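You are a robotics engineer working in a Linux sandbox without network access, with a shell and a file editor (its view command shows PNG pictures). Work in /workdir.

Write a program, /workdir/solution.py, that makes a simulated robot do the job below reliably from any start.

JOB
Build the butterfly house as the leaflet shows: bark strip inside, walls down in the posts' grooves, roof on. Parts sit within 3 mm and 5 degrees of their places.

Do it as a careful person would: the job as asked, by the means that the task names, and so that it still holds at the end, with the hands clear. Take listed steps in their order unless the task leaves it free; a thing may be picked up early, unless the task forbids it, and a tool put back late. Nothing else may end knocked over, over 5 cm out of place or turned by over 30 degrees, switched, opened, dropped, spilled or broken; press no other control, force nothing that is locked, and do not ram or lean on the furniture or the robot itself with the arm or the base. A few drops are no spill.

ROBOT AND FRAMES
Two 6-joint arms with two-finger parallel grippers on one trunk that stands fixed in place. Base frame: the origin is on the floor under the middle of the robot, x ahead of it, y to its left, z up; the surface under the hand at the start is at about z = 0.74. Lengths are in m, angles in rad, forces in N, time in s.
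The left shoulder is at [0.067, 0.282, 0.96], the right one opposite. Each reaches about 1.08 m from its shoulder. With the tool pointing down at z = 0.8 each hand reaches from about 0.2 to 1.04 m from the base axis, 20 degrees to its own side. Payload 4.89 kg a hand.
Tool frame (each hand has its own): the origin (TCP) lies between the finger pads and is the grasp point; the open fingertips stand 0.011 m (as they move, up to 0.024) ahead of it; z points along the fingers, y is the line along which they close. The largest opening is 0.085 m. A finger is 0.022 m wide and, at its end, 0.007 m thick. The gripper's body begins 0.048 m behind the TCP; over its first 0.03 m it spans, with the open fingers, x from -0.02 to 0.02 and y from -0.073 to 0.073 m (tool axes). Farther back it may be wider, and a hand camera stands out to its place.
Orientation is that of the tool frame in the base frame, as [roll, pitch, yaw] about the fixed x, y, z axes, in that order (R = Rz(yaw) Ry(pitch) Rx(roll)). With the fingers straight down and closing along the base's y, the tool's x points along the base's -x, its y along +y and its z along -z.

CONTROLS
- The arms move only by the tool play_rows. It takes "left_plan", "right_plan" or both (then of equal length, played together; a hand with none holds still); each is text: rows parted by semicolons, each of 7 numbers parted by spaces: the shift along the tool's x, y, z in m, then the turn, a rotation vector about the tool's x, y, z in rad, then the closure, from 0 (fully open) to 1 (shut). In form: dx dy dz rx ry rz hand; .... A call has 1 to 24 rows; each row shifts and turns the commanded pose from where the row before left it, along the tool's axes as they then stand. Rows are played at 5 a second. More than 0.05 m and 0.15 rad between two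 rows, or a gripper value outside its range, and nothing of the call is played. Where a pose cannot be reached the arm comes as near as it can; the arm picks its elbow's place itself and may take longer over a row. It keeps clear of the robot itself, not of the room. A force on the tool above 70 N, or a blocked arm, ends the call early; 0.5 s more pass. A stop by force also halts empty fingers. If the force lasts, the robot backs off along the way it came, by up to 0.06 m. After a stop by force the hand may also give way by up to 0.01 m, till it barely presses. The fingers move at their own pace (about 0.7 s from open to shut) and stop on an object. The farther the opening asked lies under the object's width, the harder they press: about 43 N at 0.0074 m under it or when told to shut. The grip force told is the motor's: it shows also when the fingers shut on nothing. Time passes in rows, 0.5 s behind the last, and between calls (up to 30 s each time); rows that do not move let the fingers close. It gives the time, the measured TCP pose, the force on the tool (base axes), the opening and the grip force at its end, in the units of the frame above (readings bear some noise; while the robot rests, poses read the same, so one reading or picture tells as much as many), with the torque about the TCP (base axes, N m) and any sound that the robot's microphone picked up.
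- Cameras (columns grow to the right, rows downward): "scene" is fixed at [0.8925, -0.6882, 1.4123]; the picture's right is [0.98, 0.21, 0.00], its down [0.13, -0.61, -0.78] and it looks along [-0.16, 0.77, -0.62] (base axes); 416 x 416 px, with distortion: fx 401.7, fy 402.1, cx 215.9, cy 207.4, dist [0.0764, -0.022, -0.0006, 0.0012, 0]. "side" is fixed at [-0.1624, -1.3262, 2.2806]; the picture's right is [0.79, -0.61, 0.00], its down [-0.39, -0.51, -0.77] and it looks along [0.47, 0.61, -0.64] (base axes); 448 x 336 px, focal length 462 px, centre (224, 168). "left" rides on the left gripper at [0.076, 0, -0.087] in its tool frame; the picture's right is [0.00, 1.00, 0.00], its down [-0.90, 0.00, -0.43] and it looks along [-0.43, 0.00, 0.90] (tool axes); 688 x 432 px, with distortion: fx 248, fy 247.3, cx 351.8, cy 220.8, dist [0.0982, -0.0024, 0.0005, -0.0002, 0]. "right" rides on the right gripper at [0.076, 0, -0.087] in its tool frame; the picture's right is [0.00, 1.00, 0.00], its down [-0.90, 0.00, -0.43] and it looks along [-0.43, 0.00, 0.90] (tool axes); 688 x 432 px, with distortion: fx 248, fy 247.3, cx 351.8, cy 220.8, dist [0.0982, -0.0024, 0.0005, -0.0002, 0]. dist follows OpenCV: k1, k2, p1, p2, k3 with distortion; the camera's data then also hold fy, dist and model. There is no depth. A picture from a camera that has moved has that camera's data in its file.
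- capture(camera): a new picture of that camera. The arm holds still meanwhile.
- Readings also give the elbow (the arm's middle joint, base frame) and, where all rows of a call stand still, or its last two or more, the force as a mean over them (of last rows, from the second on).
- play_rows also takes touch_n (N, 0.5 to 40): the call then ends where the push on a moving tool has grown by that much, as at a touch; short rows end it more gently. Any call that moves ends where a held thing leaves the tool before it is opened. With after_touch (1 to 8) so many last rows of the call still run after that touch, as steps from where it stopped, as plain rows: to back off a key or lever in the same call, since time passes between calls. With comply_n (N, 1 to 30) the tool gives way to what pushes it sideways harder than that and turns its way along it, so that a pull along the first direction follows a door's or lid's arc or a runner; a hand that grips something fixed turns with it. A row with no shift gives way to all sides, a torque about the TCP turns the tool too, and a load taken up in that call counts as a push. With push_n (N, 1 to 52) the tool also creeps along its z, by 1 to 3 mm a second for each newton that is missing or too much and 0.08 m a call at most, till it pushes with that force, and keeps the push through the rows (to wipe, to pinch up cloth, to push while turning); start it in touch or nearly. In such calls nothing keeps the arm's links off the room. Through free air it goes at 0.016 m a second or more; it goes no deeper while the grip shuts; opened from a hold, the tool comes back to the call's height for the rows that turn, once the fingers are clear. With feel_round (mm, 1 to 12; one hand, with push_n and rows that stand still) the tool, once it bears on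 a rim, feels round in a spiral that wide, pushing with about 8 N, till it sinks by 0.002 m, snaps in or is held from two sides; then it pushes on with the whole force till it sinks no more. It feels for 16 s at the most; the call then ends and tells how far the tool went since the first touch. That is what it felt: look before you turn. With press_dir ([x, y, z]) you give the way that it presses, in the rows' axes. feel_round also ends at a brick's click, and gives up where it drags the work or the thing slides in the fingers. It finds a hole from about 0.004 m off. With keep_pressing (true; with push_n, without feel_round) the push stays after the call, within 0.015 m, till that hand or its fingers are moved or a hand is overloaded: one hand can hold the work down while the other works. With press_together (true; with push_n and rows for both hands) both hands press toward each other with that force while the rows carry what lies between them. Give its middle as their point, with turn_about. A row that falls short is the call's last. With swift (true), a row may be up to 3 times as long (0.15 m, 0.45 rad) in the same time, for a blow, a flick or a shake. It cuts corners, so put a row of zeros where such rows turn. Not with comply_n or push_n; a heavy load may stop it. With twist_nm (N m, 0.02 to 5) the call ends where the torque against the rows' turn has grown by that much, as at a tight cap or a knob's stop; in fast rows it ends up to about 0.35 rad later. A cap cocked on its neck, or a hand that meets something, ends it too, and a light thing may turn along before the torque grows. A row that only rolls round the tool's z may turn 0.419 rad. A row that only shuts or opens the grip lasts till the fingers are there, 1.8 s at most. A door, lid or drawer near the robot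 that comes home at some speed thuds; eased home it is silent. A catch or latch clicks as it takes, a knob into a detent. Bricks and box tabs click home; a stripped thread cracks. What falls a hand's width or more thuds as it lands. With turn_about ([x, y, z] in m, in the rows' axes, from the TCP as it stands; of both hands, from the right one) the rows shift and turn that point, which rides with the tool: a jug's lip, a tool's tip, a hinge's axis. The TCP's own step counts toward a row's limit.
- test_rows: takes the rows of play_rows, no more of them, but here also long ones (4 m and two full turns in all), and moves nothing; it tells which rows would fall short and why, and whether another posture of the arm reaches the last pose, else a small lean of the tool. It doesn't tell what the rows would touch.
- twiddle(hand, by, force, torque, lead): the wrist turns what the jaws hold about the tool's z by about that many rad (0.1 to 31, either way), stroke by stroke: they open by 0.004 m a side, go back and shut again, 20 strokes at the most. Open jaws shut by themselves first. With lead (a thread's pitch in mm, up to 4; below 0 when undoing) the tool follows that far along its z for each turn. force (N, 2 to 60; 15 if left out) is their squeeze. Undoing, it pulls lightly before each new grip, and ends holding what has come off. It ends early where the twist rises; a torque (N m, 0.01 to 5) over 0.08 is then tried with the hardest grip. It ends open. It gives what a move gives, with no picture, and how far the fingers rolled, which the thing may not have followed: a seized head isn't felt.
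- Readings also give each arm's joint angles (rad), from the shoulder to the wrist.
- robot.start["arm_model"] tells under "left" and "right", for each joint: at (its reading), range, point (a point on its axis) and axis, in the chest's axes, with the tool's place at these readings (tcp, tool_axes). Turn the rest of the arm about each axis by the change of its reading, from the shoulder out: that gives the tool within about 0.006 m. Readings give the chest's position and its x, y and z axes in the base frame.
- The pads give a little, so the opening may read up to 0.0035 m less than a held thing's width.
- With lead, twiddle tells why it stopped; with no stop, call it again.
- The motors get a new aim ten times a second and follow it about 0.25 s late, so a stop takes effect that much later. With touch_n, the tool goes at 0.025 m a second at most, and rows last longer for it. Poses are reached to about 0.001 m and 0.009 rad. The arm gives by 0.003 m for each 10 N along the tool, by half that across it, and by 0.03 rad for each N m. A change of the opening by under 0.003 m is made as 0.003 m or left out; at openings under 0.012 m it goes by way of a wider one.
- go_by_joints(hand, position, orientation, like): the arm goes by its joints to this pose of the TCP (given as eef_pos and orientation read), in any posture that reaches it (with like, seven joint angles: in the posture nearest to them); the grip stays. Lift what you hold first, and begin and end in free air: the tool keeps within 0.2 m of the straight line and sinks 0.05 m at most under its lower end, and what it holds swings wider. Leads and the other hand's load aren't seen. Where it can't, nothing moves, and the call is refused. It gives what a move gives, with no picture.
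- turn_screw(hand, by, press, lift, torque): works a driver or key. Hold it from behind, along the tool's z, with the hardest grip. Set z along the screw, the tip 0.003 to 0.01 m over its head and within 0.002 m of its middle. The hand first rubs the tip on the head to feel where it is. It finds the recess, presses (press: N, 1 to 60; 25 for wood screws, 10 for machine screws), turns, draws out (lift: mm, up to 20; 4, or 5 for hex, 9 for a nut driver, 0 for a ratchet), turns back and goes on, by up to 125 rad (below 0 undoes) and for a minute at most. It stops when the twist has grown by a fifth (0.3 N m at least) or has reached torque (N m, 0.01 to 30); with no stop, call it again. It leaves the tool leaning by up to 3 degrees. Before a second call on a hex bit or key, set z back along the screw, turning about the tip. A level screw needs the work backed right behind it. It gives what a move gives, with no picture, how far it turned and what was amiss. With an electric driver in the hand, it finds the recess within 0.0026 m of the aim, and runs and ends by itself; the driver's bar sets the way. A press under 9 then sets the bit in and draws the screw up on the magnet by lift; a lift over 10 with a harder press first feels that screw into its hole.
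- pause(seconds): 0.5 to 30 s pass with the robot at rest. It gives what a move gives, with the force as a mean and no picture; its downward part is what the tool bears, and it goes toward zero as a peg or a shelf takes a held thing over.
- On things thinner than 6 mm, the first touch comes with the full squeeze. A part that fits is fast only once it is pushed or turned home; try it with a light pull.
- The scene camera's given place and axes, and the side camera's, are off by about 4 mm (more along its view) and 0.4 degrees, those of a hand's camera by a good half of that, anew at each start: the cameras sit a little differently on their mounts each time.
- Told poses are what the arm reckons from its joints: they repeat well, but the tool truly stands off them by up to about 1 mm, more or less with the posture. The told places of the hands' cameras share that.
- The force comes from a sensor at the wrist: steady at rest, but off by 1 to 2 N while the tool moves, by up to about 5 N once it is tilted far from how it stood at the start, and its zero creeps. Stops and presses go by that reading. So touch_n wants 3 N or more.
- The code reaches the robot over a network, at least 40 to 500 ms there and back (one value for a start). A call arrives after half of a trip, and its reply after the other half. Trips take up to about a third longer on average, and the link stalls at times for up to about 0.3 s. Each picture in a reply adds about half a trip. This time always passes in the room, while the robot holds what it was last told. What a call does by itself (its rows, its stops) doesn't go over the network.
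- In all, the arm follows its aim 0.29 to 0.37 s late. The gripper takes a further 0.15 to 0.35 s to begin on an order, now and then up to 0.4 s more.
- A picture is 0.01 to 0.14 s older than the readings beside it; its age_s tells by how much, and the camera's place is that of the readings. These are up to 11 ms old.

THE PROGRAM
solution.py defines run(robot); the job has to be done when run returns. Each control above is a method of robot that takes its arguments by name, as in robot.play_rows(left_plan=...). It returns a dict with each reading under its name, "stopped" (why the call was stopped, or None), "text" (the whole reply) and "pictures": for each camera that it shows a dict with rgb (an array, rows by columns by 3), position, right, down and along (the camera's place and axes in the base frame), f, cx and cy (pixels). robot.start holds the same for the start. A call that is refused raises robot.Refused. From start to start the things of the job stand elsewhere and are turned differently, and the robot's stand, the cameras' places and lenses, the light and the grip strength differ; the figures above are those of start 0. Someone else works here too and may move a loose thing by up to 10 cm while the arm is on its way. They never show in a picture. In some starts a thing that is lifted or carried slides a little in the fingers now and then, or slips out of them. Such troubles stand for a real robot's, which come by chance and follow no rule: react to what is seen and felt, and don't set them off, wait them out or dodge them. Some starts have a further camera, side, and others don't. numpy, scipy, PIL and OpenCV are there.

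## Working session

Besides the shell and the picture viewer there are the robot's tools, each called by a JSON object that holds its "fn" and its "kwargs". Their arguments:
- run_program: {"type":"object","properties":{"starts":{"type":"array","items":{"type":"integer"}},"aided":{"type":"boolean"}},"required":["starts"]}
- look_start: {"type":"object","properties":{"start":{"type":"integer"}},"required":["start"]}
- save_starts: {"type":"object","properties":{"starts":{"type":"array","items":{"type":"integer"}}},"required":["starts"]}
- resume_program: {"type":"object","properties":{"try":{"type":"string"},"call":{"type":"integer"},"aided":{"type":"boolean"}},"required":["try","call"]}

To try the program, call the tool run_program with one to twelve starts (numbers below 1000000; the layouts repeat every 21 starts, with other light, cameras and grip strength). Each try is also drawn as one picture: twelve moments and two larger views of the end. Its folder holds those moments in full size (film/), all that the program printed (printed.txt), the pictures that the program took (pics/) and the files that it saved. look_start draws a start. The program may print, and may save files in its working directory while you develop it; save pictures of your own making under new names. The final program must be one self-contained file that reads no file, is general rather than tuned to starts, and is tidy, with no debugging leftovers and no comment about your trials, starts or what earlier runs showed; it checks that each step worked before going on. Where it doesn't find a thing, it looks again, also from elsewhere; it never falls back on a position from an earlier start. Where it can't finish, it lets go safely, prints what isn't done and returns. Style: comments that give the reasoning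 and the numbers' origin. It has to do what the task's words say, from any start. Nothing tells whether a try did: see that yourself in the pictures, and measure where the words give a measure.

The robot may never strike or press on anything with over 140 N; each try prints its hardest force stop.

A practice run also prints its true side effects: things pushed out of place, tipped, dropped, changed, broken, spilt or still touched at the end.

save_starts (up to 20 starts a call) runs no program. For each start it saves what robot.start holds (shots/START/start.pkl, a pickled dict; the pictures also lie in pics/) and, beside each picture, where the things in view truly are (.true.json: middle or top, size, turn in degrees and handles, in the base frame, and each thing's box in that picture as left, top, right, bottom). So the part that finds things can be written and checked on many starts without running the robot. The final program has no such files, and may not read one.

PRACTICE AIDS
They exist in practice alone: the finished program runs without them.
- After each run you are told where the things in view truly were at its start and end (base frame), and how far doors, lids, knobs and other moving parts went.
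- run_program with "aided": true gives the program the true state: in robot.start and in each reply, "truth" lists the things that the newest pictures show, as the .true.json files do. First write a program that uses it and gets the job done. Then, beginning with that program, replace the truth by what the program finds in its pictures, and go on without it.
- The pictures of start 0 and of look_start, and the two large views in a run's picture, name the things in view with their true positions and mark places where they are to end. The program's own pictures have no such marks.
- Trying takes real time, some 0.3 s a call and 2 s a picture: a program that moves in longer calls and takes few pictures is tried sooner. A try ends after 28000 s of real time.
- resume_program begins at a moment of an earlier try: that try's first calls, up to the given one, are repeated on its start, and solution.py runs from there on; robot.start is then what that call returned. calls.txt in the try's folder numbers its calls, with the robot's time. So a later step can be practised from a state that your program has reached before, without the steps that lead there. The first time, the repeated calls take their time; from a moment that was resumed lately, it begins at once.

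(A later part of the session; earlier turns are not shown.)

```bash
cd /workdir && cat src/e_vision.py
```

```text
# ----------------------------------------------------------------------------- pictures

# Colours as log(R/G), log(G/B) and log brightness with the table's grey taken as 1:
# the middle of each, then its spread over light and shade.
COLOURS = {
    'grey': ((0.0, 0.0, 0.0), (0.03, 0.03, 0.6)),
    'black': ((0.02, 0.02, -1.4), (0.08, 0.08, 0.3)),
    'white': ((0.055, 0.09, 0.0), (0.035, 0.045, 0.6)),
    'tan': ((0.19, 0.34, 0.0), (0.045, 0.07, 0.4)),
    'orange': ((0.34, 0.38, -0.05), (0.055, 0.07, 0.3)),
    'brown': ((0.35, 0.32, -1.15), (0.08, 0.09, 0.35)),
    'red': ((0.85, 0.12, -0.3), (0.2, 0.07, 0.4)),
    'yellow': ((0.25, 1.0, -0.25), (0.1, 0.25, 0.4)),
    'green': ((-0.44, 0.4, -0.45), (0.12, 0.1, 0.4)),
    'blue': ((-0.33, -0.37, -0.35), (0.1, 0.1, 0.4)),
}


def sample(image, pixels):
    """The image's values at these places (column, row), between pixels too."""
    flat = np.reshape(pixels, (-1, 2)).astype(np.float32)
    rows = np.resize(flat, (len(flat) // 512 + 1, 512, 2))
    values = cv2.remap(image, rows, None, cv2.INTER_LINEAR, borderMode=cv2.BORDER_REPLICATE)
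    return values.reshape(-1, *image.shape[2:])[:len(flat)].reshape(pixels.shape[:-1] + image.shape[2:])


class Picture:
    """A picture of an arm's camera, with the boxes of the hands as they stood."""

    def __init__(self, shot, arm, hands):
        self.arm, self.hands = arm, hands
        u, _, v = np.linalg.svd(np.column_stack([shot['right'], shot['down'], shot['along']]))
        self.told = shift(*shot['position'])
        self.told[:3, :3] = u @ v
        self.focal = np.array([shot['f'], shot.get('fy', shot['f'])])
        self.centre = np.array([shot['cx'], shot['cy']]) - 0.5
        self.distortion = np.array(shot.get('dist', np.zeros(5)), float)
        rgb = shot['rgb'].astype(np.float32)
        self.size = np.array(rgb.shape[1::-1])
        # Lines of sight, one for every 4 x 4 pixels, as points 1 m ahead of the camera.
        pixels = np.moveaxis(np.mgrid[1.5:self.size[1]:4, 1.5:self.size[0]:4][::-1], 0, -1)
        rays = cv2.undistortPoints((pixels.reshape(-1, 1, 2) - self.centre) / self.focal, np.eye(3), self.distortion)
        self.rays = np.c_[rays[:, 0], np.ones(len(rays))]
        self.clear = self.image_of(self.shows(apply(self.camera, self.rays)))
        self.rgb = cv2.GaussianBlur(rgb / self._table_colour(rgb), (0, 0), 0.6)
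        red, green, blue = np.moveaxis(np.log(self.rgb + 0.08), -1, 0)
        tone = np.stack([red - green, green - blue, (red + green + blue) / 3], -1)
        likeness = {name: np.exp(-0.5 * (((tone - middle) / spread) ** 2).sum(-1))
                    for name, (middle, spread) in COLOURS.items()}
        total = sum(likeness.values()) + 1e-4  # the small rest stands for any other colour
        self.share = {name: (value / total).astype(np.float32) for name, value in likeness.items()}
        # White has only a faint tint; where it is lit, it is brighter than the table in all channels.
        self.share['white'] = np.maximum(self.share['white'], np.clip((self.rgb.min(-1) - 1.12) / 0.2, 0, 1))

    @property
    def camera(self):
        return self.told @ self.arm.mount

    def project(self, points, camera=None):
        """Pixels of base-frame points; what is behind or far beside the camera lands outside."""
        local = apply(inv(self.camera if camera is None else camera), points)
        x, y = np.moveaxis(np.clip(local[..., :2] / np.maximum(local[..., 2:], 1e-4), -2.5, 2.5), -1, 0)
        k1, k2, p1, p2, k3 = self.distortion
        r2 = x * x + y * y
        radial = 1 + r2 * (k1 + r2 * (k2 + r2 * k3))
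        return np.stack([x * radial + 2 * p1 * x * y + p2 * (r2 + 2 * x * x),
                         y * radial + 2 * p2 * x * y + p1 * (r2 + 2 * y * y)], -1) * self.focal + self.centre

    def shows(self, points):
        """Which points are in the picture and not behind a hand."""
        pixels = self.project(points)
        shown = ((pixels > 4) & (pixels < self.size - 5)).all(1)
        shown[shown] = ~self.hands.hide(self.camera[:3, 3], points[shown])
        return shown

    def image_of(self, values):
        """A full-size image from one value for each line of sight."""
        coarse = values.reshape(-1, (self.size[0] + 2) // 4).astype(np.float32)
        return cv2.resize(coarse, tuple(self.size.tolist()), interpolation=cv2.INTER_NEAREST)

    def _table_colour(self, rgb):
        """The table is grey, so its colour takes out the light's strength and cast."""
        points = np.mgrid[0.62:1.1:0.01, -0.7:0.7:0.01, TABLE_Z:1:1].reshape(3, -1).T
        colours = sample(rgb, self.project(points[self.shows(points)])) + 1
        grey = colours[(colours.max(1) < 1.35 * colours.min(1)) & (colours.min(1) > 40)]
        return np.median(grey if len(grey) > 20 else rgb.reshape(-1, 3), 0)


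class Trace:
    """A part's visible edges in one picture, and the picture's own edges near each of them.

    For each sample point: offsets (px, along the edge's normal) and strengths (0 to 1) of up to
    four edges in the picture, and slope, the px by which it moves per m of the point's motion.
    """

    def __init__(self, picture, part, blockers, window):
        kind, eye, axes = part.kind, picture.camera[:3, 3], part.pose[:3, :3]
        points = apply(part.pose, kind.points)
        a, b = kind.face_a @ axes.T, kind.face_b @ axes.T
        facing_a, facing_b = ((face * unit(eye - points)).sum(1) for face in (a, b))
        outline = facing_a * facing_b < 0
        # A face seen nearly edge-on blurs its two edges into one; only the outer one is kept.
        keep = (outline | kind.crisp & (np.minimum(facing_a, facing_b) > 0.12)) & picture.shows(points)
        pixels = picture.project(points)
        motion = np.stack([picture.project(points + 0.1 * MM * axis) - pixels for axis in np.eye(3)], -1) / (0.1 * MM)
        along = np.einsum('nij,nj->ni', motion, kind.steps @ axes.T)
        # Where the view crowds the samples, they are thinned out evenly to one in 2 px.
        keep &= np.linalg.norm(along, axis=1) / 2 > np.arange(len(points)) * 0.618 % 1
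        keep[keep] = ~(blockers.hide(eye, points[keep], 1 * MM) | part.boxes().hide(eye, points[keep], -1 * MM))
        self.points, self.pixels, self.outline = points[keep], pixels[keep], outline[keep]
        motion, along = motion[keep], unit(along[keep])
        outward = np.where((facing_a > facing_b)[:, None], b, a)[keep]
        self.normal = along[:, ::-1] * [1, -1]
        self.normal[np.einsum('ni,nij,nj->n', self.normal, motion, outward) < 0] *= -1
        self.slope = np.einsum('ni,nij->nj', self.normal, motion)

        steps = np.arange(-window - 2, window + 2.1, 0.5)
        line = self.pixels[:, None] + steps[:, None] * self.normal[:, None]
        rgb = sum(sample(picture.rgb, line + k * along[:, None]) for k in (-1.2, 0, 1.2)) / 3
        own = sample(picture.share[part.colour], line)
        change = np.linalg.norm(rgb[:, 2:] - rgb[:, :-2], axis=-1)
        before, here, after = change[:, 2:-4], change[:, 3:-3], change[:, 4:-2]
        inner, outer = own[:, :-8], own[:, 8:]  # the part's colour 2 px to either side
        coloured = np.where(self.outline[:, None], inner * (1 - 0.5 * outer), np.maximum(inner, outer))
        strength = (here >= before) * (here > after) * here ** 2 / (here ** 2 + 0.06 ** 2) * (0.15 + 0.85 * coloured)
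        offset = steps[4:-4] + 0.25 * (after - before) / np.maximum(2 * here - before - after, 1e-6)
        strongest = np.argsort(-strength, 1)[:, :4]
        self.strengths = np.take_along_axis(strength, strongest, 1)
        self.offsets = np.take_along_axis(np.clip(offset, -99, 99), strongest, 1)

    def rows(self, frame):
        """px per unit of a twist of the part about this frame."""
        slope = self.slope @ frame[:3, :3]
        return np.c_[slope, np.cross(apply(inv(frame), self.points), slope)]


def matches(offsets, strengths, predicted, width):
    """For each sample the offset of the edge that suits the prediction best, and how well."""
    value = strengths * np.exp(-0.5 * ((offsets - predicted[:, None]) / width) ** 2)
    best = np.arange(len(value)), value.argmax(1)
    return offsets[best], value[best]


def solve(rows, traces, start, widths):
    """Robust least squares for unknowns of unit prior spread that stand at start now.

    Samples of one edge share their errors, so each counts as good to 1 px only.
    """
    offsets, strengths = (np.concatenate([getattr(t, name) for t in traces]) for name in ('offsets', 'strengths'))
    step = np.zeros(len(start))
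    for width in widths:
        offset, weight = matches(offsets, strengths, rows @ step, width)
        step = np.linalg.solve((rows.T * weight) @ rows + np.eye(len(step)), rows.T @ (weight * offset) - start)
    return step


def fit(pictures, parts, things, spread, frame=None):
    """Move these parts, as one body, till their edges lie on the pictures' edges.

    spread is how far off they may be (three shifts, three turns) in the axes of frame, by
    default the base's at the first part. Gives the share of their edges that was found.
    A seventh unknown swells the outline, else blur that widens it would pass for nearness.
    """
    frame = shift(*parts[0].pose[:3, 3]) if frame is None else frame
    spread, first = np.array(spread), [part.pose for part in parts]
    blockers = [Boxes.joined([t.boxes() for t in things if t is not part]) for part in parts]
    random = np.random.default_rng(0)
    state, support = np.zeros(7), 0.0
    for window in (16, 6, 3):
        traces = [Trace(picture, part, others, window)
                  for picture in pictures for part, others in zip(parts, blockers)]
        if sum(len(t.points) for t in traces) < 12:
            return 0.0
        rows = np.concatenate([np.c_[t.rows(frame) * spread, 0.4 * t.outline] for t in traces])
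        offsets, strengths = (np.concatenate([getattr(t, name) for t in traces]) for name in ('offsets', 'strengths'))
        if window == 16:
            # Parallel edges lie close together, so whole poses are tried first, ever nearer to the best.
            some = random.permutation(len(rows))[:250]
            tries = np.zeros((30, 7))
            for scatter, width in ((1.2, 2.0), (0.5, 1.4), (0.2, 1.0)):
                tries = np.r_[tries, np.repeat(tries, 40, 0) + scatter * random.normal(size=(1200, 7))]
                miss = (tries @ rows[some].T)[..., None] - offsets[some]
                score = (strengths[some] * np.exp(-0.5 * (miss / width) ** 2)).max(2).mean(1)
                tries = tries[np.argsort(0.002 * (tries ** 2).sum(1) - score)[:30]]
            state = tries[0]
        else:
            state[6] = 0
            step = solve(rows, traces, state, (1.5, 1.2, 1.0, 0.8) if window == 6 else (0.8, 0.7, 0.7))
            support = matches(offsets, strengths, rows @ step, 1.0)[1].mean()
            state = state + step
        for part, pose in zip(parts, first):
            part.pose = frame @ twist(state[:6] * spread) @ inv(frame) @ pose
    return support


def marks_seen(pictures, part, things):
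    """Above 0 if the part's marks show where its pose puts them, below 0 if they are missing.

    The nearer and the more square-on a mark is seen, the more it counts.
    """
    if part.colour not in MARKS:
        return 0.0
    points, beside, normals = np.swapaxes(MARKS[part.colour], 0, 1)
    points, beside = apply(part.pose, points * MM), apply(part.pose, beside * MM)
    others = Boxes.joined([t.boxes() for t in things if t is not part])
    total = 0.0
    for picture in pictures:
        eye = picture.camera[:3, 3]
        facing = (normals @ part.pose[:3, :3].T * unit(eye - points)).sum(1)
        weights = np.maximum(facing - 0.25, 0) * (0.2 / np.linalg.norm(eye - points, axis=1)) ** 3
        for ends in (points, beside):
            weights *= picture.shows(ends) & ~others.hide(eye, ends)
        one, other = (np.log(sample(picture.rgb, picture.project(ends)) + 0.08) for ends in (points, beside))
        total += weights @ (np.minimum(np.linalg.norm(one - other, axis=1) / 0.25, 2) - 1)
    return total


def turn_to_marks(pictures, part, things):
    """Of the poses of a square part that differ by quarter turns, take the one that its marks tell."""
    poses = [part.pose @ spin for spin in QUARTER_TURNS]
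    seen = [marks_seen(pictures, part.at(pose), things) for pose in poses]
    part.pose = poses[np.argmax(seen)]


def calibrate(pictures, parts, things):
    """Find how the cameras sit on their mounts, along with these parts' places on the table.

    The pictures must be taken with the hands turned in different ways.
    """
    arms = list(dict.fromkeys(picture.arm for picture in pictures))
    spreads = np.array([[2 * MM, 2 * MM, 4 * MM] + [0.3 * DEG] * 3] * len(arms)  # mounts, as stated
                       + [[0.4 * MM] * 3 + [0.03 * DEG] * 3] * len(pictures)   # the arm's own error
                       + [[5 * MM, 5 * MM, 0, 0, 0, 5 * DEG]] * len(parts))
    state = np.zeros_like(spreads)
    state[:len(arms)] = [untwist(arm.mount) for arm in arms] / spreads[:len(arms)]
    told, first = [picture.told for picture in pictures], [part.pose for part in parts]
    for window, widths in ((9, (4, 3, 2, 1.5)), (4, (1.5, 1.2, 1.0)), (3, (0.8, 0.7))):
        traces, rows = [], []
        for (i, picture), (j, part) in itertools.product(enumerate(pictures), enumerate(parts)):
            trace = Trace(picture, part, Boxes.joined([t.boxes() for t in things if t is not part]), window)
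            row = np.zeros((len(trace.points), *spreads.shape))
            row[:, arms.index(picture.arm)] = row[:, len(arms) + i] = -trace.rows(picture.camera)
            row[:, len(arms) + len(pictures) + j] = trace.rows(part.pose)
            traces.append(trace)
            rows.append((row * spreads).reshape(-1, spreads.size))
        state += solve(np.concatenate(rows), traces, state.ravel(), widths).reshape(-1, 6)
        twists = iter(map(twist, state * spreads))
        for arm in arms:
            arm.mount = next(twists)
        for picture, pose in zip(pictures, told):
            picture.told = pose @ next(twists)
        for part, pose in zip(parts, first):
            part.pose = pose @ next(twists)


class Colouring:
    """Scores poses of a part: its colour should fill its outline and stop just outside.

    What known things hide says nothing, nor does their own colour if it is the same.
    """

    def __init__(self, pictures, part, things):
        self.pictures, self.half = pictures, part.kind.solids.halves[0]
        self.random = np.random.default_rng(0)
        others = [thing for thing in things if thing is not part]
        blockers = Boxes.joined([thing.boxes() for thing in others])
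        alike = Boxes.joined([thing.boxes() for thing in others if thing.colour == part.colour])
        self.layers = []
        for picture in pictures:
            eye, ends = picture.camera[:3, 3], apply(picture.camera, picture.rays)
            depth = np.minimum(blockers.reach(eye, ends), 9)
            telling = picture.clear * picture.image_of(alike.reach(eye, ends, 2 * MM) > depth)
            own = picture.share[part.colour]
            if part.colour == 'white':  # dim shadows near wood have that tint too
                own = np.minimum(1, 2 * own * np.clip((picture.rgb.mean(-1) - 0.6) / 0.5, 0, 1))
            self.layers.append(np.dstack([own, telling, picture.image_of(depth)]))

    def votes(self, points):
        """For each picture: whether it tells about each point, and the share of the colour there."""
        for picture, layers in zip(self.pictures, self.layers):
            own, telling, depth = np.moveaxis(sample(layers, picture.project(points)), -1, 0)
            yield telling * ((points - picture.camera[:3, 3]) @ picture.camera[:3, 2] < depth + 5 * MM), own

    def likely(self, points):
        tells, own = np.swapaxes(list(self.votes(points)), 0, 1)
        return (tells * own).sum(0) / (tells.sum(0) + 1)

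    def score(self, middles, axes):
        """Of poses of the part's body, given by their middles and axes."""
        n = 60
        inside, outside = self.random.uniform(-1, 1, (2, n, 3))
        outside /= np.abs(outside).max(1, keepdims=True)
        outside *= self.half + self.random.uniform(0.04, 0.15, (n, 1)) * np.linalg.norm(self.half)
        points = middles[:, None] + np.r_[inside * self.half, outside] @ axes.swapaxes(1, 2)
        total, told = 0, 0
        for picture, (tells, own) in zip(self.pictures, self.votes(points)):
            eye = (picture.camera[:3, 3] - middles)[:, None] @ axes
            ring = tells[:, n:] * np.isinf(first_hit(eye, outside - eye, self.half))
            spill = (ring * own[:, n:]).sum(1) / (ring.sum(1) + 1)
            total += (tells[:, :n] * (own[:, :n] - spill[:, None])).mean(1)
            told += tells[:, :n].mean(1)
        sunk = TABLE_Z - (middles[:, 2] - np.abs(axes[:, 2]) @ self.half)
        return total / (told + 0.15 * len(self.pictures)) - np.maximum(sunk, 0) / 0.05


def locate(pictures, part, things, rest=None, near=None, count=3):
    """The likeliest poses of a part by its colour, best first: [(score, pose)].

    rest is the part's pose on the table up to a shift and a turn about the upright; without it
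    the part may lie in any way. Random poses around points of its colour are bred and culled.
    """
    colouring, random = Colouring(pictures, part, things), np.random.default_rng(0)
    body = part.kind.solids.poses[0]
    low, high = ((0.5, -0.75), (1.25, 0.75)) if near is None else (near[:2] - 0.08, near[:2] + 0.08)
    heights = [4, 12, 22, 33, 45, 60, 80, 100, 125, 145] if rest is None else [(rest @ body)[2, 3] / MM]
    grid = np.stack(np.meshgrid(*map(np.arange, low, high, [7 * MM] * 2), TABLE_Z + np.array(heights) * MM), -1)
    grid = grid.reshape(-1, 3)
    weights = colouring.likely(grid) ** 4 + 1e-12
    middles = grid[random.choice(len(grid), 2400, p=weights / weights.sum())]
    if rest is None:
        # Most things come to rest on one of their faces.
        faces = Rotation.create_group('O').as_matrix()[random.integers(24, size=1600)]
        axes = np.r_[faces, Rotation.random(800, random).as_matrix()]
    else:
        axes = np.tile(rest[:3, :3], (len(middles), 1, 1))
    axes = Rotation.from_rotvec(random.uniform(0, 2 * np.pi, (len(axes), 1)) * UP).as_matrix() @ axes
    size = np.linalg.norm(colouring.half)
    for scatter in size * np.array([0.25, 0.16, 0.1, 0.06, 0.04, 0.025, 0.015, 0]):
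        scores = colouring.score(middles, axes)
        # Keep the best of poses that differ, so that one good guess doesn't crowd out the rest.
        spans = np.c_[middles, ((axes * colouring.half) @ axes.swapaxes(1, 2)).reshape(-1, 9)]
        kept, left = [], scores.copy()
        for _ in range(24):
            kept.append(left.argmax())
            distance = np.linalg.norm(spans - spans[kept[-1]], axis=1)
            left -= (distance < (1.5 * scatter or 0.3 * size)) + 0.03 * (distance < 0.5 * size)
        if not scatter:
            break
        parents = np.repeat(kept, 30)
        steps = random.normal(size=(len(parents), 2, 3)) * scatter
        steps[::30] = 0
        steps[:, 1] /= size
        level = (random.random(len(parents)) < 0.4) | (rest is not None)
        steps[level] *= [(1, 1, rest is None), (0, 0, 1)]
        middles, axes = middles[parents] + steps[:, 0], Rotation.from_rotvec(steps[:, 1]).as_matrix() @ axes[parents]
    found = []
    for i in kept[:count]:
        pose = shift(*middles[i])
        pose[:3, :3] = axes[i]
        found.append((scores[i], pose @ inv(body)))
    return found


def settled(part, pose, things):
    """The pose laid flat on each face that points down at all, on the table or on what stands there."""
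    kind, body = part.kind, pose @ part.kind.body
    others = Boxes.joined([thing.boxes() for thing in things if thing is not part])
    for axis in np.flatnonzero(np.abs(body[2, :3]) > 0.35):
        normal = body[:3, axis] * np.sign(body[2, axis])
        flat = turn(*unit(np.cross(normal, UP)) * np.arccos(min(normal[2], 1))) @ body @ inv(kind.body)
        flat = shift(*body[:3, 3] - (flat @ kind.body)[:3, 3]) @ flat
        drop = kind.solids.at(flat).bounds()[0][:, 2].min() - TABLE_Z
        poses = [shift(z=lift * MM - drop) @ flat for lift in (0, 20, 30)]  # table, board, holders
        yield next((pose for pose in poses if kind.solids.at(pose).gap(others) > -6 * MM), poses[0])


def find_standing(pictures, part, things, rest=np.eye(4)):
    """Give a thing that stands as it should its likeliest pose. Returns how well colour and edges agree."""
    size = np.linalg.norm(part.kind.half[:2])
    options = []
    spins = range(0, 180, 30) if part.kind is BARK else [0]  # colour tells little of so slim a thing's turn
    for (score, pose), spin in itertools.product(locate(pictures, part, things, rest), spins):
        spread = (6 * MM, 6 * MM, 0, 0, 0, 6 * MM / size)
        support = fit(pictures, [part.at(pose @ turn(z=spin * DEG))], things, spread)
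        options.append(((score + support) / 2, part.pose))
    note(part.name[:6] + ' %.2f' % max(o[0] for o in options))
    score, part.pose = max(options, key=lambda option: option[0])
    return score


def find_loose(pictures, part, things):
    """Better the rough pose of a part that may lie in any way. Returns how well colour and edges agree."""
    kind, colouring, starts = part.kind, Colouring(pictures, part, things), [part.pose]
    for _, pose in locate(pictures, part, things, near=part.middle(), count=2):
        for either in (pose, pose @ kind.upside_down):
            starts += [either, *settled(part, either, things)]

    def best_of(poses, marks_weight):
        options = []
        for pose in poses:
            support = fit(pictures, [part.at(pose)], things, [3 * MM] * 3 + [4 * DEG] * 3, shift(*part.middle()))
            options.append((support, marks_weight * marks_seen(pictures, part, things), part.pose))
        supports, marks, poses = map(np.array, zip(*options))
        bodies = poses @ kind.body
        scores = supports + colouring.score(bodies[:, :3, 3], bodies[:, :3, :3])
        if marks_weight: note(' '.join('%.2f/%.2f' % pair for pair in zip(scores, marks)))
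        best = (scores + marks).argmax()
        return scores[best] / 2, poses[best]

    # The outline is the same either way up, and a post's also after a quarter turn.
    spins = QUARTER_TURNS[:4 if kind is POST else 1]
    _, best = best_of(starts, 0)
    score, part.pose = best_of([best @ flip @ spin for flip in (np.eye(4), kind.upside_down) for spin in spins], 0.1)
    return score
```

```bash
cd /workdir && cat src/f_arm.py src/f_insert.py
```

```text
# ----------------------------------------------------------------------------- driving an arm

GUARD_N = 12         # near things a move ends at this push: well over the sensor's drift of 1 to 5 N
PAD_GIVE = 4 * MM    # the opening may read up to 3.5 mm under a held part's width


class Arm:
    """One arm with its gripper and camera.

    Rows move the commanded pose, which is never told. The arm follows it to about half a
    millimetre and a quarter of a degree, so self.aim estimates it with a Kalman filter
    from the readings of all free moves since the last stop.
    """

    READING_SPREAD = np.diag(np.repeat([0.35 * MM, 0.17 * DEG], 3) ** 2)
    DRIFT_SPREAD = np.diag(np.repeat([0.15 * MM, 0.04 * DEG], 3) ** 2)

    def __init__(self, robot, side):
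        self.robot, self.side = robot, side
        self.linkage = Linkage(np.add(robot.start['chest position'], robot.start['arm_model'][side]['point'][0]))
        self.part = self.grip = None  # what the hand holds, and how
        self.mount = np.eye(4)  # the camera's true pose in its told frame
        self._read(robot.start)
        self._restart_aim()
        self.order = self.opening  # the opening asked for

    def _read(self, reply):
        self.pose = shift(*reply[self.side + '_eef_pos'])
        self.pose[:3, :3] = Rotation.from_euler('xyz', reply[self.side + '_orientation']).as_matrix()
        self.force = np.array(reply[self.side + '_wrist_force'])
        self.opening = reply[self.side + '_opening']
        if self.part:
            self.part.pose = self.pose @ inv(self.grip.pose)

    def _restart_aim(self):
        self.aim, self.aim_spread = self.pose, self.READING_SPREAD * 4

    def _update_aim(self, aim, free):
        # An error in the aim's turn becomes an error of place as the tool travels.
        carry = np.eye(6)
        carry[:3, 3:] = np.cross(np.eye(3), aim[:3, 3] - self.aim[:3, 3]).T
        self.aim, self.aim_spread = aim, carry @ self.aim_spread @ carry.T + self.DRIFT_SPREAD
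        if free:
            gain = self.aim_spread @ inv(self.aim_spread + self.READING_SPREAD)
            error = gain @ np.r_[self.pose[:3, 3] - aim[:3, 3], untwist(self.pose @ inv(aim))[3:]]
            self.aim = turn(*error[3:]) @ aim
            self.aim[:3, 3] = aim[:3, 3] + error[:3]
            self.aim_spread = (np.eye(6) - gain) @ self.aim_spread

    def follow(self, poses, touch=None, free=True):
        """Go through these poses, a row each. False if a touch or anything else stopped it.

        free says that the tool ends clear of everything, so that the reading tells the aim.
        """
        closure = float(np.clip(1 - self.order / OPEN, 0, 1))
        poses = [*poses, poses[-1]]  # a still row lets the arm catch up before it is read
        for first in range(0, len(poses), 24):
            chain = [self.aim, *poses[first:first + 24]]
            rows = '; '.join(' '.join('%.6f' % v for v in (*untwist(inv(a) @ b), closure))
                             for a, b in zip(chain, chain[1:]))
            options = {'touch_n': touch} if touch else {}
            reply = self.robot.play_rows(**{self.side + '_plan': rows}, **options)
            self._read(reply)
            ends_free = free and first + 24 >= len(poses)
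            fell_short = ends_free and np.linalg.norm(self.pose[:3, 3] - chain[-1][:3, 3]) > 6 * MM
            if reply['stopped'] or fell_short:
                self._restart_aim()
            else:
                self._update_aim(chain[-1], ends_free)
            if self.part and self.opening < self.grip.width - PAD_GIVE:
                part, self.part = self.part.at(None), None
                raise Trouble(f'the {part.name} slipped out of the {self.side} hand')
            if reply['stopped']:
                return False
        return True

    def line(self, goal, touch=None, free=True):
        return self.follow(between(self.aim, goal, 0.02), touch, free)

    def glide(self, poses):
        """Follow a finely spaced route in rows of up to 35 mm and 0.12 rad."""
        kept = [self.aim]
        for pose, after in zip(poses, poses[1:]):
            step = untwist(inv(kept[-1]) @ after)
            if np.linalg.norm(step[:3]) > 0.035 or np.linalg.norm(step[3:]) > 0.12:
                kept.append(pose)
        kept.append(poses[-1])
        return self.follow([pose for a, b in zip(kept, kept[1:]) for pose in between(a, b, 0.045, 0.14)])

    def set_jaws(self, opening):
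        self.order = opening
        self.follow([self.aim], free=False)

    def weight(self):
        """The downward force on the tool, as a mean over some still rows."""
        self.follow([self.aim] * 2, free=False)
        return -self.force[2]

    def hand(self):
        return hand_boxes(self.opening).at(self.pose)

    def boxes(self):
        """The arm from its elbow on, with what it holds."""
        return Boxes.joined([self.hand(), self.linkage.boxes(self.pose)] + ([self.part.boxes()] if self.part else []))


# ----------------------------------------------------------------------------- going in

TOUCH_N = 3.5  # just over the force sensor's wander in motion


class Insertion:
    """One attempt to bring the held part from over its seat down into it."""

    def __init__(self, arm, seat, entry, attempt):
        self.arm, self.entry = arm, entry
        # The bark's slot leaves a degree of play; later attempts cover a turn misjudged by more.
        self.seat = seat @ turn(z=(0, 0, 0.7, -0.7)[attempt] * DEG)

    def tool(self, *where, **how):
        return self.seat @ self.entry.pose(*where, **how) @ self.arm.grip.pose

    def place(self, point):
        """Where this point of the part is, from its own place at the mouth, in the seat's axes."""
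        return apply(inv(self.seat) @ self.arm.part.pose, point) - point - self.entry.depth * UP

    def height(self):
        return self.place(self.entry.corner)[2]

    def sink(self, height, touch, step=1.2 * MM):
        """Straight down till the corner is at this height; False at a touch before that."""
        goal = shift(z=height - self.height()) @ self.arm.aim
        return self.arm.follow(between(self.arm.aim, goal, step), touch, free=False)

    def run(self):
        kind = self.arm.part.kind
        entered = self.enter_peg() if kind.peg else self.enter_wall() if kind is WALL else self.enter_roof()
        return entered and self.go_home()

    def back_out(self):
        self.arm.line(shift(z=self.entry.hover - self.height()) @ self.arm.aim)

    def enter_peg(self):
        """The tilted peg's lowest corner dips into the hole, slides on to the hole's corner and
        draws the loose board along a little. The far edges are then sure to clear the rim.

        One picture tells the corner's direction much better than its distance. So it comes in
        along the camera's line of sight, and the touch tells the distance.
        """
        arm = self.arm
        # Held 3 mm inward, the peg's end meets the far rim when its corner is this deep.
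        dip = ((self.entry.size - 2.4 * MM) * np.sin(self.entry.tilt)).min()
        target = self.tool(-dip, -3 * MM)
        sight = unit(apply(target @ inv(arm.grip.pose), self.entry.corner) - apply(target, CAMERA))
        sight /= max(-sight[2], np.linalg.norm(sight[:2]))
        sight[2] = -1
        first, last = shift(*-6 * MM * sight) @ target, shift(*6 * MM * sight) @ target
        if not arm.line(first, GUARD_N):
            return False
        free = arm.force[2]
        touched = not arm.follow(between(first, last, 1.4 * MM), TOUCH_N, free=False)
        error = self.height() + dip
        note('touch %d err %.1f F %.1f' % (touched, error / MM, arm.force[2] - free))
        if not touched or error > 4.5 * MM:
            return False
        # A millimetre too low, it stays pressed into the hole with about 3 N while it slides.
        start = self.height() - error
        way = [(start, -3, 1)] + [(start - 1 * MM, out, 1) for out in (-2.5, -1.5, -0.5, 0.5, 1.3)]
        way += [(min(start - 1 * MM, -depth * MM), out, lean) for depth, out, lean in (
            (2.7, 2, 1), (3.4, 2, 1), (4, 2, 1), (4.5, 2.2, 0.8),
            (5.2, 2.4, 0.6), (6, 2.5, 0.4), (7, 2.5, 0.2), (8, 2.5, 0))]
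        seen, arm.grip.pose = arm.grip.pose, inv(shift(*error * sight) @ arm.part.pose) @ arm.pose
        poses = [self.tool(height, out * MM, lean) for height, out, lean in way]
        offset = shift(*arm.aim[:3, 3] - poses[0][:3, 3])
        done = arm.follow([offset @ pose for pose in poses[1:]], 9, free=False)
        note('slide %d h %.1f F %s' % (done, self.height() / MM, arm.force))
        if self.height() > -5 * MM:
            arm.grip.pose = seen
            return False
        return True

    def peck(self, places, depth):
        """Lower a wall at these places (outward, sideways; mm) till its low corner gets this deep."""
        arm, corner = self.arm, self.entry.corner
        for out, aside in places:
            if self.height() < -depth:
                break
            step = np.array([out * self.entry.side[0], aside, 0]) * MM - self.place(corner) * [1, 1, 0]
            lifted = shift(z=1.5 * MM) @ arm.aim
            arm.follow([lifted, shift(*self.seat[:3, :3] @ step) @ lifted], free=False)
            self.sink(-18 * MM, TOUCH_N)
            note('peck %.1f %.1f h %.1f' % (*self.place(corner)[:2] / MM, self.height() / MM))
        return self.height() < -depth

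    def enter_wall(self):
        """A wall's lowest 4 mm are tapered. That guides it sideways, but along the wall the taper
        ends in a step, which catches unless it is clear of the groove's bottom.

        So the low end goes in with room to spare, till the high end (9 mm up) lands on its post.
        Then it leans its own post back, which gives the high end room. Then the wall is levelled.
        """
        arm = self.arm
        return (arm.line(self.tool(3 * MM, -3 * MM), GUARD_N)
                and self.peck([(-3, 0), (-4, 1.5), (-4, -1.5)], 6.5 * MM)
                and self.peck([(1, 0), (2.5, 1.2), (2.5, -1.2), (4, 0)], 16 * MM)
                and arm.follow(between(arm.aim, self.tool(-22 * MM, lean=0), 3 * MM, 1 * DEG), 8, free=False))

    def enter_roof(self):
        """The plug's edges are chamfered and the walls give way, so it goes straight in."""
        return self.arm.line(self.tool(4 * MM), GUARD_N)

    def go_home(self):
        """Down to the seat; it is reached if the part comes to bear no more than 2 mm short."""
        arm, bottom = self.arm, self.arm.grip.early - self.entry.depth
        if self.height() > bottom + 12 * MM:
            self.sink(bottom + 6 * MM, 8, 5 * MM)
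        touched = not self.sink(bottom - (0 if arm.grip.early else 4 * MM), 6)
        note('home %d %.1f F %s' % (touched, (self.height() - bottom) / MM, arm.force))
        return self.height() < bottom + 2.5 * MM
```

```bash
cd /workdir && cat src/g_job.py
```

```text
# ----------------------------------------------------------------------------- the job

# Shares of a thing's edges (and, in a search, of its colour) that have to be found. A part gives
# over 0.5 from close by and over 0.6 in a search, a wrong place 0.42 at the most. The big things
# are unmistakable; they show less, being half hidden or seen before the cameras are calibrated.
SEEN, FOUND, BIG_SEEN = 0.42, 0.52, 0.33
ON_TABLE = (3 * MM, 3 * MM, 0.7 * MM, 0, 0, 3 * DEG)  # in z it is the arm's own error
ANYHOW = (2 * MM,) * 3 + (2 * DEG,) * 3
# Poses of the left hand (x, y, z, turn, slant), mirrored for the right one. In the survey, the
# three turns at one place are what tells the camera's seat on its mount.
SURVEY = np.array([(0.72, 0.45, 1.10, 0, 12), (0.75, 0.08, 1.10, 0, 12),
                   (0.80, 0.22, 1.02, 100, 0), (0.80, 0.22, 1.02, -10, 0), (0.80, 0.22, 1.02, -120, 0)])
ELSEWHERE = np.array([(0, 0, 0, 0, 0), (0.07, 0.1, 0, 25, 5), (-0.1, -0.08, 0, -25, 5)])
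PARKED, WAITING = (0.45, 0.55, 1.08, 17, 0), (0.75, 0.45, 1.08, 17, 10)  # a full hand waits over the table
MOST_SETBACKS = 6  # for one part


def station(arm, x, y, z, about, slant):
    side = np.sign(arm.linkage.shoulder[1])
    return shift(x, y * side, z) @ turn(z=about * side * DEG) @ turn(y=-slant * DEG) @ HAND_DOWN


def in_seat(part, seat, height):
    """Whether a part is seen in this seat, and no higher than this. The seat leaves it next to no
    play sideways, so the limits there only have to tell in from out."""
    x, y, z = part.middle() - part.ghost(seat).middle()
    angle = min(np.linalg.norm(untwist(inv(seat @ spin) @ part.pose)[3:]) for spin in part.kind.turns)
    return np.hypot(x, y) < 4 * MM and z < height and angle < 7 * DEG


class Job:
    def __init__(self, robot):
        self.robot, self.arms = robot, [Arm(robot, 'left'), Arm(robot, 'right')]
        self.board = Part('floor board', BOARD, 'orange')
        self.post_holder = Part('post holder', POST_HOLDER, 'tan')
        self.wall_holder = Part('wall holder', WALL_HOLDER, 'tan')
        self.leaflet = Part('leaflet', LEAFLET, 'white')
        self.bark = Part('bark strip', BARK, 'brown', BARK_SEATS)
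        self.posts = [Part(f'post {n}', POST, 'white', POST_SEATS, place, self.post_holder)
                      for n, place in enumerate(POSTS_IN_HOLDER, 1)]
        blue, yellow = (Part(f'{colour} wall', WALL, colour, ALONG_SLOT) for colour in ('blue', 'yellow'))
        greens = [Part(f'green wall {n}', WALL, 'green', ACROSS_SLOT) for n in (1, 2)]
        self.walls = [blue, *greens, yellow]
        self.roof = Part('roof', ROOF, 'red', ROOF_SEATS)
        self.steps = [[self.bark], self.posts, [blue], greens, [yellow], [self.roof]]
        self.parts = sum(self.steps, [])
        self.tours, self.calibrated = 0, False

    def things(self, *without):
        everything = [self.board, self.post_holder, self.wall_holder, self.leaflet, *self.parts]
        return [thing for thing in everything if thing.pose is not None and thing not in without]

    def with_load(self, base):
        return [base] + [part for part in self.parts if part.base is base]

    def unseated(self):
        return [part for part in self.parts if part.base is not self.board]

    def free_seats(self, part):
        taken = [other.place[:3, 3] for other in self.parts if other.base is self.board]
        return [seat for seat in part.seats if not any(np.allclose(seat[:3, 3], place) for place in taken)]

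    def other(self, arm):
        return self.arms[arm is self.arms[0]]

    # -- moving about

    def route(self, arm, goal):
        held = [each.part for each in self.arms]
        load = arm.part.kind.solids.at(inv(arm.grip.pose)) if arm.part else None
        planner = Planner(arm.linkage, self.things(*held), self.other(arm).boxes())
        return planner.route(arm.aim, goal, arm.opening, load) if arm.linkage.spare(goal) > -5 * MM else None

    def travel(self, arm, goal):
        route = self.route(arm, goal)
        if route is None:
            raise Trouble(f'the {arm.side} hand has no free way')
        if not arm.glide(route):
            raise Trouble(f'the {arm.side} hand was stopped on its way')

    def park(self, arm):
        goal = station(arm, *(WAITING if arm.part else PARKED))
        if np.linalg.norm(arm.pose[:3, 3] - goal[:3, 3]) > 0.02:
            self.travel(arm, goal)

    # -- looking

    def look(self, arm):
        shot = self.robot.capture(camera=arm.side)['pictures'][arm.side]
        return Picture(shot, arm, Boxes.joined([each.hand() for each in self.arms]))

    def tour(self, views):
        """A picture from each of these (arm, pose) that there is a way to."""
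        pictures = []
        for arm, pose in sorted(views, key=lambda view: view[0].side):
            self.park(self.other(arm))
            if self.route(arm, pose) is not None:
                self.travel(arm, pose)
                pictures.append(self.look(arm))
        if len(pictures) < 2:
            raise Trouble('there is no way to a view')
        return pictures

    def confirm(self, pictures, parts, spread, least=SEEN, frame=None):
        """Refine the pose of a part and its load. False, and no change, if too little of it shows there."""
        before = parts[0].pose
        support = fit(pictures, parts, self.things(), spread, frame)
        note(parts[0].name[:7], support, before, parts[0].pose)
        if support < least:
            parts[0].pose = before
        return support >= least

    def find_base(self, pictures, base):
        """Find the board or a holder, unless it still is where it was. What stands in it tells which way round it is."""
        group = self.with_load(base)
        if base.pose is not None and self.confirm(pictures, group, ON_TABLE, FOUND):
            return
        found = base.ghost(None)
        if find_standing(pictures, found, self.things(*group)) < BIG_SEEN:
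            raise Trouble(f'the {base.name} is not to be seen')
        options = []
        for spin in QUARTER_TURNS if base is self.board else base.kind.turns:
            base.pose = found.pose @ spin
            support = fit(pictures, group, self.things(), (1 * MM, 1 * MM, 0, 0, 0, 1 * DEG))
            options.append((support + 0.05 * marks_seen(pictures, base, self.things()), base.pose))
        note(' '.join('%.2f' % o[0] for o in options))
        base.pose = max(options, key=lambda option: option[0])[1]

    def first_survey(self, pictures):
        """Find the parts as they are laid out, and calibrate the cameras on them."""
        for part in (self.roof, self.bark, *self.walls):
            part.pose = None
        if find_standing(pictures, self.roof, self.things()) < BIG_SEEN:
            self.roof.pose = None
        for base in (self.board, self.wall_holder, self.post_holder):
            self.find_base(pictures, base)
        calibrate(pictures, self.things(*self.posts), self.things())
        for part in (self.bark, *self.walls):
            if find_standing(pictures, part, self.things(), WALL_REST if part.kind is WALL else np.eye(4)) < FOUND:
                part.pose = None
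            elif part.kind is WALL:
                part.stand_in(self.wall_holder)
        calibrate(pictures, self.things(*self.posts), self.things())
        for square in (self.board, *self.posts):
            turn_to_marks(pictures, square, self.things())
        self.calibrated = True

    def survey(self):
        """Look over the table, each time from somewhat elsewhere, and find what isn't where it was."""
        stations = SURVEY + ELSEWHERE[self.tours % len(ELSEWHERE)]
        self.tours += 1
        free = [arm for arm in self.arms if not arm.part]
        note('\nsurvey')
        pictures = self.tour([(arm, station(arm, *place)) for arm in free for place in stations])
        if len(free) < 2:  # a part is waiting in the other hand, and only its seat is in doubt
            self.find_base(pictures, self.board)
            return
        if self.calibrated:
            for base in (self.board, self.wall_holder, self.post_holder):
                self.find_base(pictures, base)
        else:
            self.first_survey(pictures)
        # The leaflet is only an obstacle, and one that most ways don't come near.
        if self.leaflet.pose is None and find_standing(pictures, self.leaflet, self.things(), LEAFLET_REST) < 0.4:
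            self.leaflet.pose = None
        for part in self.unseated():
            if part.pose is not None and fit(pictures, [part.ghost(part.pose)], self.things(part), ANYHOW) < SEEN:
                note('missing ' + part.name)
                part.pose = None
        for part in self.unseated():
            if part.pose is None:
                self.find_stray(pictures, part)

    def look_around(self, part):
        """Four close pictures of a part, from well apart, that show as much of it as may be."""
        others = Boxes.joined([thing.boxes() for thing in self.things(part)])
        views = [(arm, pose) for arm in self.arms for pose in Planner(arm.linkage, self.things()).views(part.middle())]
        if not views:
            return []
        eyes = np.array([apply(pose, CAMERA) for _, pose in views])
        points = apply(part.pose, part.kind.points[::5])
        worth = [np.mean(~others.hide(eye, points)) for eye in eyes] / np.linalg.norm(eyes - part.middle(), axis=1)
        chosen = []
        for _ in range(4):
            chosen.append(views[worth.argmax()])
            worth *= np.minimum(1, np.linalg.norm(eyes - eyes[worth.argmax()], axis=1) / 0.25)
        return self.tour(chosen)

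    def find_stray(self, pictures, part):
        """Find a part that fell or was moved. It may also have dropped back, or into a seat."""
        seats = self.free_seats(part)
        guesses = [self.board.pose @ seat for seat in seats] + ([] if part.taken_from is None else [part.taken_from])
        guesses = [pose for pose in guesses if fit(pictures, [part.ghost(pose)], self.things(), ON_TABLE) > FOUND]
        note('\nstray %s guesses %d' % (part.name, len(guesses)))
        for pose in guesses + [pose for _, pose in locate(pictures, part, self.things(), count=2)]:
            middle = part.at(pose).middle()
            nearest = sorted(pictures, key=lambda picture: np.linalg.norm(picture.told[:3, 3] - middle))[:3]
            score = find_loose(self.look_around(part) + nearest, part, self.things())
            note('loose %.2f at %s up %s' % (score, np.round(part.middle(), 3), np.round(part.pose[:3, 2], 2)))
            if score > FOUND:
                for seat in seats:
                    if in_seat(part, self.board.pose @ seat, 2.5 * MM):
                        part.base, part.place = self.board, seat
                return
        part.pose = None
        raise Trouble(f'the {part.name} is not to be seen')

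    def see_house(self, picture):
        if not self.confirm([picture], self.with_load(self.board), ON_TABLE, BIG_SEEN):
            raise Trouble('the house is not where it was')

    def see_held(self, arm, pictures):
        """Measure how the part lies in the fingers. The pads fix it sideways; in their plane it
        may have slid down, or have swung as well. Such fits have to be clearly the better ones."""
        part, before = arm.part, arm.part.pose
        swivel = (3 if part.kind is ROOF else 0.5) * DEG  # a round knob can turn between the pads
        sideways = arm.pose[:3, 1]
        down = unit(sideways[2] * sideways - UP)
        frame = shift(*arm.pose[:3, 3])
        frame[:3, :3] = np.column_stack([np.cross(sideways, down), sideways, down])
        results = []
        for slide, across, along, swing, handicap in (
                (0, 0.7, 0.7, 0.5, 0), *((slide, 1, 3, 1.5, 0.03) for slide in (4, 9, 14, 19)),
                (0, 4, 4, 4, 0.08), (8, 4, 4, 4, 0.08)):
            part.pose = shift(*slide * MM * down) @ before
            spread = (across * MM, 0.7 * MM, along * MM, 0.4 * DEG, swing * DEG, swivel)
            results.append((fit(pictures, [part], self.things(), spread, frame) - handicap, part.pose))
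        support, part.pose = max(results, key=lambda result: result[0])
        note('held', support, frame, part.pose @ inv(before) @ frame)
        if support < SEEN:
            part.pose = before
        arm.grip.pose = inv(part.pose) @ arm.pose

    # -- taking and letting go

    def grasp(self, arm, part, grip):
        """From the stand-off, go in and shut the jaws on the part. Gives the weight felt just before."""
        tool = part.pose @ grip.pose
        near = tool @ shift(z=-0.03)
        arm.set_jaws(grip.opening)
        arm.follow(between(arm.aim, near, 0.02) + between(near, tool, 0.005), GUARD_N)
        if np.linalg.norm(arm.pose[:3, 3] - tool[:3, 3]) > 3 * MM:
            raise Trouble(f'the hand met something on its way to the {part.name}')
        weight, tool = arm.weight(), arm.pose
        arm.set_jaws(0)
        if not -PAD_GIVE < arm.opening - grip.width < 2.5 * MM:
            raise Trouble(f'the jaws closed to {arm.opening / MM:.0f} mm on the {part.name}')
        # The pads centre and square the part; only in their own plane it stays as it stood.
        grip.pose = grip.pose @ twist(untwist(inv(part.pose @ grip.pose) @ tool) * [1, 0, 1, 0, 1, 0])
        part.stand_in(None)
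        arm.part, arm.grip = part, grip
        return weight

    def take(self, part, plan):
        """Look at the part from close by, grip it and lift it free."""
        arm, base = plan.arm, part.base
        self.park(self.other(arm))
        self.travel(arm, part.pose @ plan.grip.pose @ shift(z=-STAND_OFF))
        picture = self.look(arm)
        if base is self.post_holder:  # one white post shows too faintly to be sure of its lean and turn
            seen = self.confirm([picture], self.with_load(base), ON_TABLE)
        else:
            spread = (3 * MM, 3 * MM, 0.5 * MM, 0.3 * DEG, 0.3 * DEG, 3 * DEG)
            seen = self.confirm([picture], [part], spread, frame=shift(*part.middle()))
        if not seen:
            raise Trouble(f'the {part.name} is not where it was')
        part.taken_from, draw = part.pose, draw_height(part, self.things())
        weight, start = self.grasp(arm, part, plan.grip), arm.aim
        # A post or wall weighs about 1 N; a holder that jams and comes along adds 2 N or more.
        if not arm.line(shift(z=draw) @ start, GUARD_N + 8) or base and arm.weight() - weight > 2.2:
            arm.line(start, GUARD_N, free=False)
            self.let_go(arm)
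            raise Trouble(f'the {part.name} does not come free')
        note('w %.1f' % (-arm.force[2] - weight))

    def let_go(self, arm):
        """Open a little, draw back along the fingers, and open wide for the camera."""
        arm.part = None
        arm.set_jaws(arm.order or min(arm.opening + SLACK + 1 * MM, OPEN))
        arm.line(arm.aim @ shift(z=-STAND_OFF))
        arm.set_jaws(OPEN)

    def hand_over(self, part, plan):
        """Pass the part to the other hand. False if it has slid so far that the plan is void."""
        giver, taker, planned = plan.arm, plan.then.arm, plan.grip.pose
        self.park(taker)
        self.travel(giver, plan.spot @ giver.grip.pose)
        pictures = [self.look(giver)]
        self.see_held(giver, pictures)
        if np.linalg.norm((inv(planned) @ giver.grip.pose)[:3, 3]) > 5 * MM:
            return False
        tool = part.pose @ plan.then.grip.pose
        self.travel(taker, tool @ shift(z=-RUN_UP))
        if not taker.line(tool @ shift(z=-STAND_OFF)):
            raise Trouble(f'the {taker.side} hand was stopped on its way')
        # The two arms reckon their places up to a millimetre apart, so the taker goes by its own view.
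        if not self.confirm([self.look(taker)], [part], (1.5 * MM,) * 3 + (1 * DEG,) * 3, frame=shift(*part.middle())):
            raise Trouble(f'the {part.name} does not show in the {giver.side} hand')
        giver.grip.pose = inv(part.pose) @ giver.pose
        self.grasp(taker, part, plan.then.grip)
        self.let_go(giver)
        giver.line(giver.aim @ shift(z=STAND_OFF - RUN_UP))
        return True

    def set_down(self, arm, spot):
        """Bring the held part to this pose on the table, till it touches, and let go."""
        part = arm.part
        self.park(self.other(arm))
        self.travel(arm, shift(z=0.03) @ spot @ arm.grip.pose)
        self.see_held(arm, [self.look(arm)])
        arm.line(shift(z=0.01) @ spot @ arm.grip.pose, GUARD_N)
        arm.follow(between(arm.aim, shift(z=-0.015) @ arm.aim, 1.5 * MM), TOUCH_N, free=False)
        self.let_go(arm)
        part.pose = shift(*part.pose[:2, 3] - spot[:2, 3]) @ spot
        if not self.confirm([self.look(arm)], [part], ON_TABLE):
            raise Trouble(f'the {part.name} does not stand where it was put')

    def drag(self, part, plan):
        """Press lightly on a lying part and draw it along; the pads grip better than the table does."""
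        arm, tool = plan.arm, part.pose @ plan.grip.pose
        self.park(self.other(arm))
        self.travel(arm, tool @ shift(z=-STAND_OFF))
        arm.set_jaws(0)
        part.setbacks += 1
        if arm.line(shift(z=4 * MM) @ tool, GUARD_N):
            free = arm.weight()
            for _ in range(12):  # the arm gives, so each step adds 4 N at the most
                if free - arm.weight() > 3.5:
                    arm.follow(between(arm.aim, shift(*plan.drag) @ arm.aim, 5 * MM), GUARD_N + 4, free=False)
                    break
                arm.line(shift(z=-1.3 * MM) @ arm.aim, free=False)
        arm.line(shift(z=0.01) @ arm.aim)
        self.let_go(arm)
        if find_loose(self.look_around(part.at(plan.spot)), part, self.things()) < FOUND:
            raise Trouble(f'the {part.name} is not where it was drawn to')

    # -- putting in

    def put(self, part, plan):
        arm, entry = plan.arm, plan.entry
        self.park(self.other(arm))
        self.travel(arm, self.board.pose @ plan.seat @ entry.pose(entry.hover) @ arm.grip.pose)
        for attempt in range(4):
            picture = self.look(arm)
            self.see_held(arm, [picture])
            self.see_house(picture)
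            insertion = Insertion(arm, self.board.pose @ plan.seat, entry, attempt)
            if insertion.run():
                break
            note('again')
            insertion.back_out()
        else:
            raise Trouble(f'the {part.name} does not go in')
        self.let_go(arm)
        picture = self.look(arm)
        part.pose = self.board.pose @ plan.seat
        self.see_house(picture)
        part.pose = seat = self.board.pose @ plan.seat
        # One picture from above tells the height to 3 mm only; the touch at the bottom told it better.
        spread = (0.7 * MM, 0.7 * MM, 4 * MM, 0.7 * DEG, 0.7 * DEG, 1.5 * DEG)
        if not (self.confirm([picture], [part], spread) and in_seat(part, seat, 5 * MM)):
            part.pose = None
            raise Trouble(f'the {part.name} does not seem to be home')
        part.base, part.place = self.board, plan.seat

    # -- the whole

    def choose(self):
        """The next part, and a plan for it such that the others of its sort find seats in reach too."""
        waiting = self.unseated()
        step = [part for step in self.steps for part in step if waiting[0] in step and part in waiting]
        now = [part for part in step if part.base is None] or step  # first what is in a hand or astray
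        parts = now + [part for part in waiting if part.seats is now[0].seats and part not in now]
        seats = self.free_seats(now[0])

        def errand(i, k, crowded=False):
            ghosts = [parts[i].ghost(self.board.pose @ seat) for n, seat in enumerate(seats) if n != k and crowded]
            held = [arm.part for arm in self.arms]
            return Errand(self.arms, parts[i], seats[k], self.board, self.things(*held) + ghosts)

        pairs = list(itertools.product(range(len(parts)), range(len(seats))))
        first = {(i, k): min(errand(i, k).direct().cost, DETOUR_COST) for i, k in pairs if i < len(now)}
        later = {(i, k): min(errand(i, k, True).direct().cost, DETOUR_COST) for i, k in pairs if len(parts) > 1}
        ranking = sorted((first[i, order[i]] + sum(later[j, n] for j, n in enumerate(order) if j != i), i, order[i])
                         for order in itertools.permutations(range(len(seats))) for i in range(len(now)))
        for i, k in dict.fromkeys(rank[1:] for rank in ranking):
            plan = errand(i, k).best()
            if np.isfinite(plan.cost):
                return parts[i], plan
        plan = Plan() if any(arm.part for arm in self.arms) or now[0] is self.roof else errand(0, 0).dragged()
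        if np.isinf(plan.cost):
            raise Trouble(f'no grip on the {now[0].name} is in reach')
        return now[0], plan

    def carry_out(self, part, plan):
        p = plan
        while p:
            note(f'\n{part.name} {p.arm.side} cost {p.cost:.1f} w {p.grip.width / MM:.0f} z {np.round(p.grip.pose[:3, 2], 2)} '
                 + ('drag %s' % np.round(p.drag, 2) if p.drag is not None else 'passed' if p.then else 'staged' if p.seat is None else f'{p.entry.side}'))
            p = p.then
        if plan.drag is not None:
            return self.drag(part, plan)
        if plan.arm.part is not part:
            self.take(part, plan)
        while plan.then:
            if not self.hand_over(part, plan):
                return
            plan = plan.then
        if plan.seat is None:
            self.set_down(plan.arm, plan.spot)
        else:
            self.put(part, plan)

    def free_hands(self):
        """Draw back the hands that hold nothing from whatever they were at."""
        for arm in self.arms:
            if not arm.part and arm.order < OPEN:
                self.let_go(arm)

    def build(self):
        """After any trouble the table is surveyed anew, and the work goes on from what is seen."""
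        in_doubt = True
        while self.unseated() and max(part.setbacks for part in self.unseated()) <= MOST_SETBACKS:
            part = self.unseated()[0]
            try:
                if in_doubt:
                    self.free_hands()
                    self.survey()
                    in_doubt = False
                else:
                    part, plan = self.choose()
                    self.carry_out(part, plan)
            except (Trouble, self.robot.Refused) as trouble:
                print(f'Setback: {trouble}.')
                note(f'\nTROUBLE {trouble}')
                part.setbacks, in_doubt = part.setbacks + 1, True

    def finish(self):
        """Lay down what is still in a hand, and take both hands away."""
        self.free_hands()
        for arm in self.arms:
            if arm.part:
                part = arm.part
                level = shift(*-part.middle() * [1, 1, 0]) @ part.pose
                level = shift(z=TABLE_Z - part.kind.solids.at(level).bounds()[0][:, 2].min()) @ level
                spots = [shift(x, y) @ level for x, y in free_spots(self.things(part))]
                planner = Planner(arm.linkage, self.things(part))
                self.set_down(arm, min(spots, key=lambda spot: planner.pick_cost(spot, arm.grip)))
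        for arm in self.arms:
            self.park(arm)


def note(text, support=None, a=None, b=None):
    more = '' if support is None else ' %.2f' % support
    if a is not None:
        more += ' [' + ' '.join('%.1f' % v for v in untwist(inv(a) @ b) / ([MM] * 3 + [DEG] * 3)) + ']'
    NOTE(text + more)


def NOTE(text):
    print(text, end='; ')


def run(robot):
    job = Job(robot)
    job.build()
    try:
        job.finish()
    except (Trouble, robot.Refused) as trouble:
        print(f'While clearing the hands: {trouble}.')
    left = ', '.join(part.name for part in job.unseated())
    print(f'Not done, still to go in: {left}.' if left else 'The butterfly house is built.')
```

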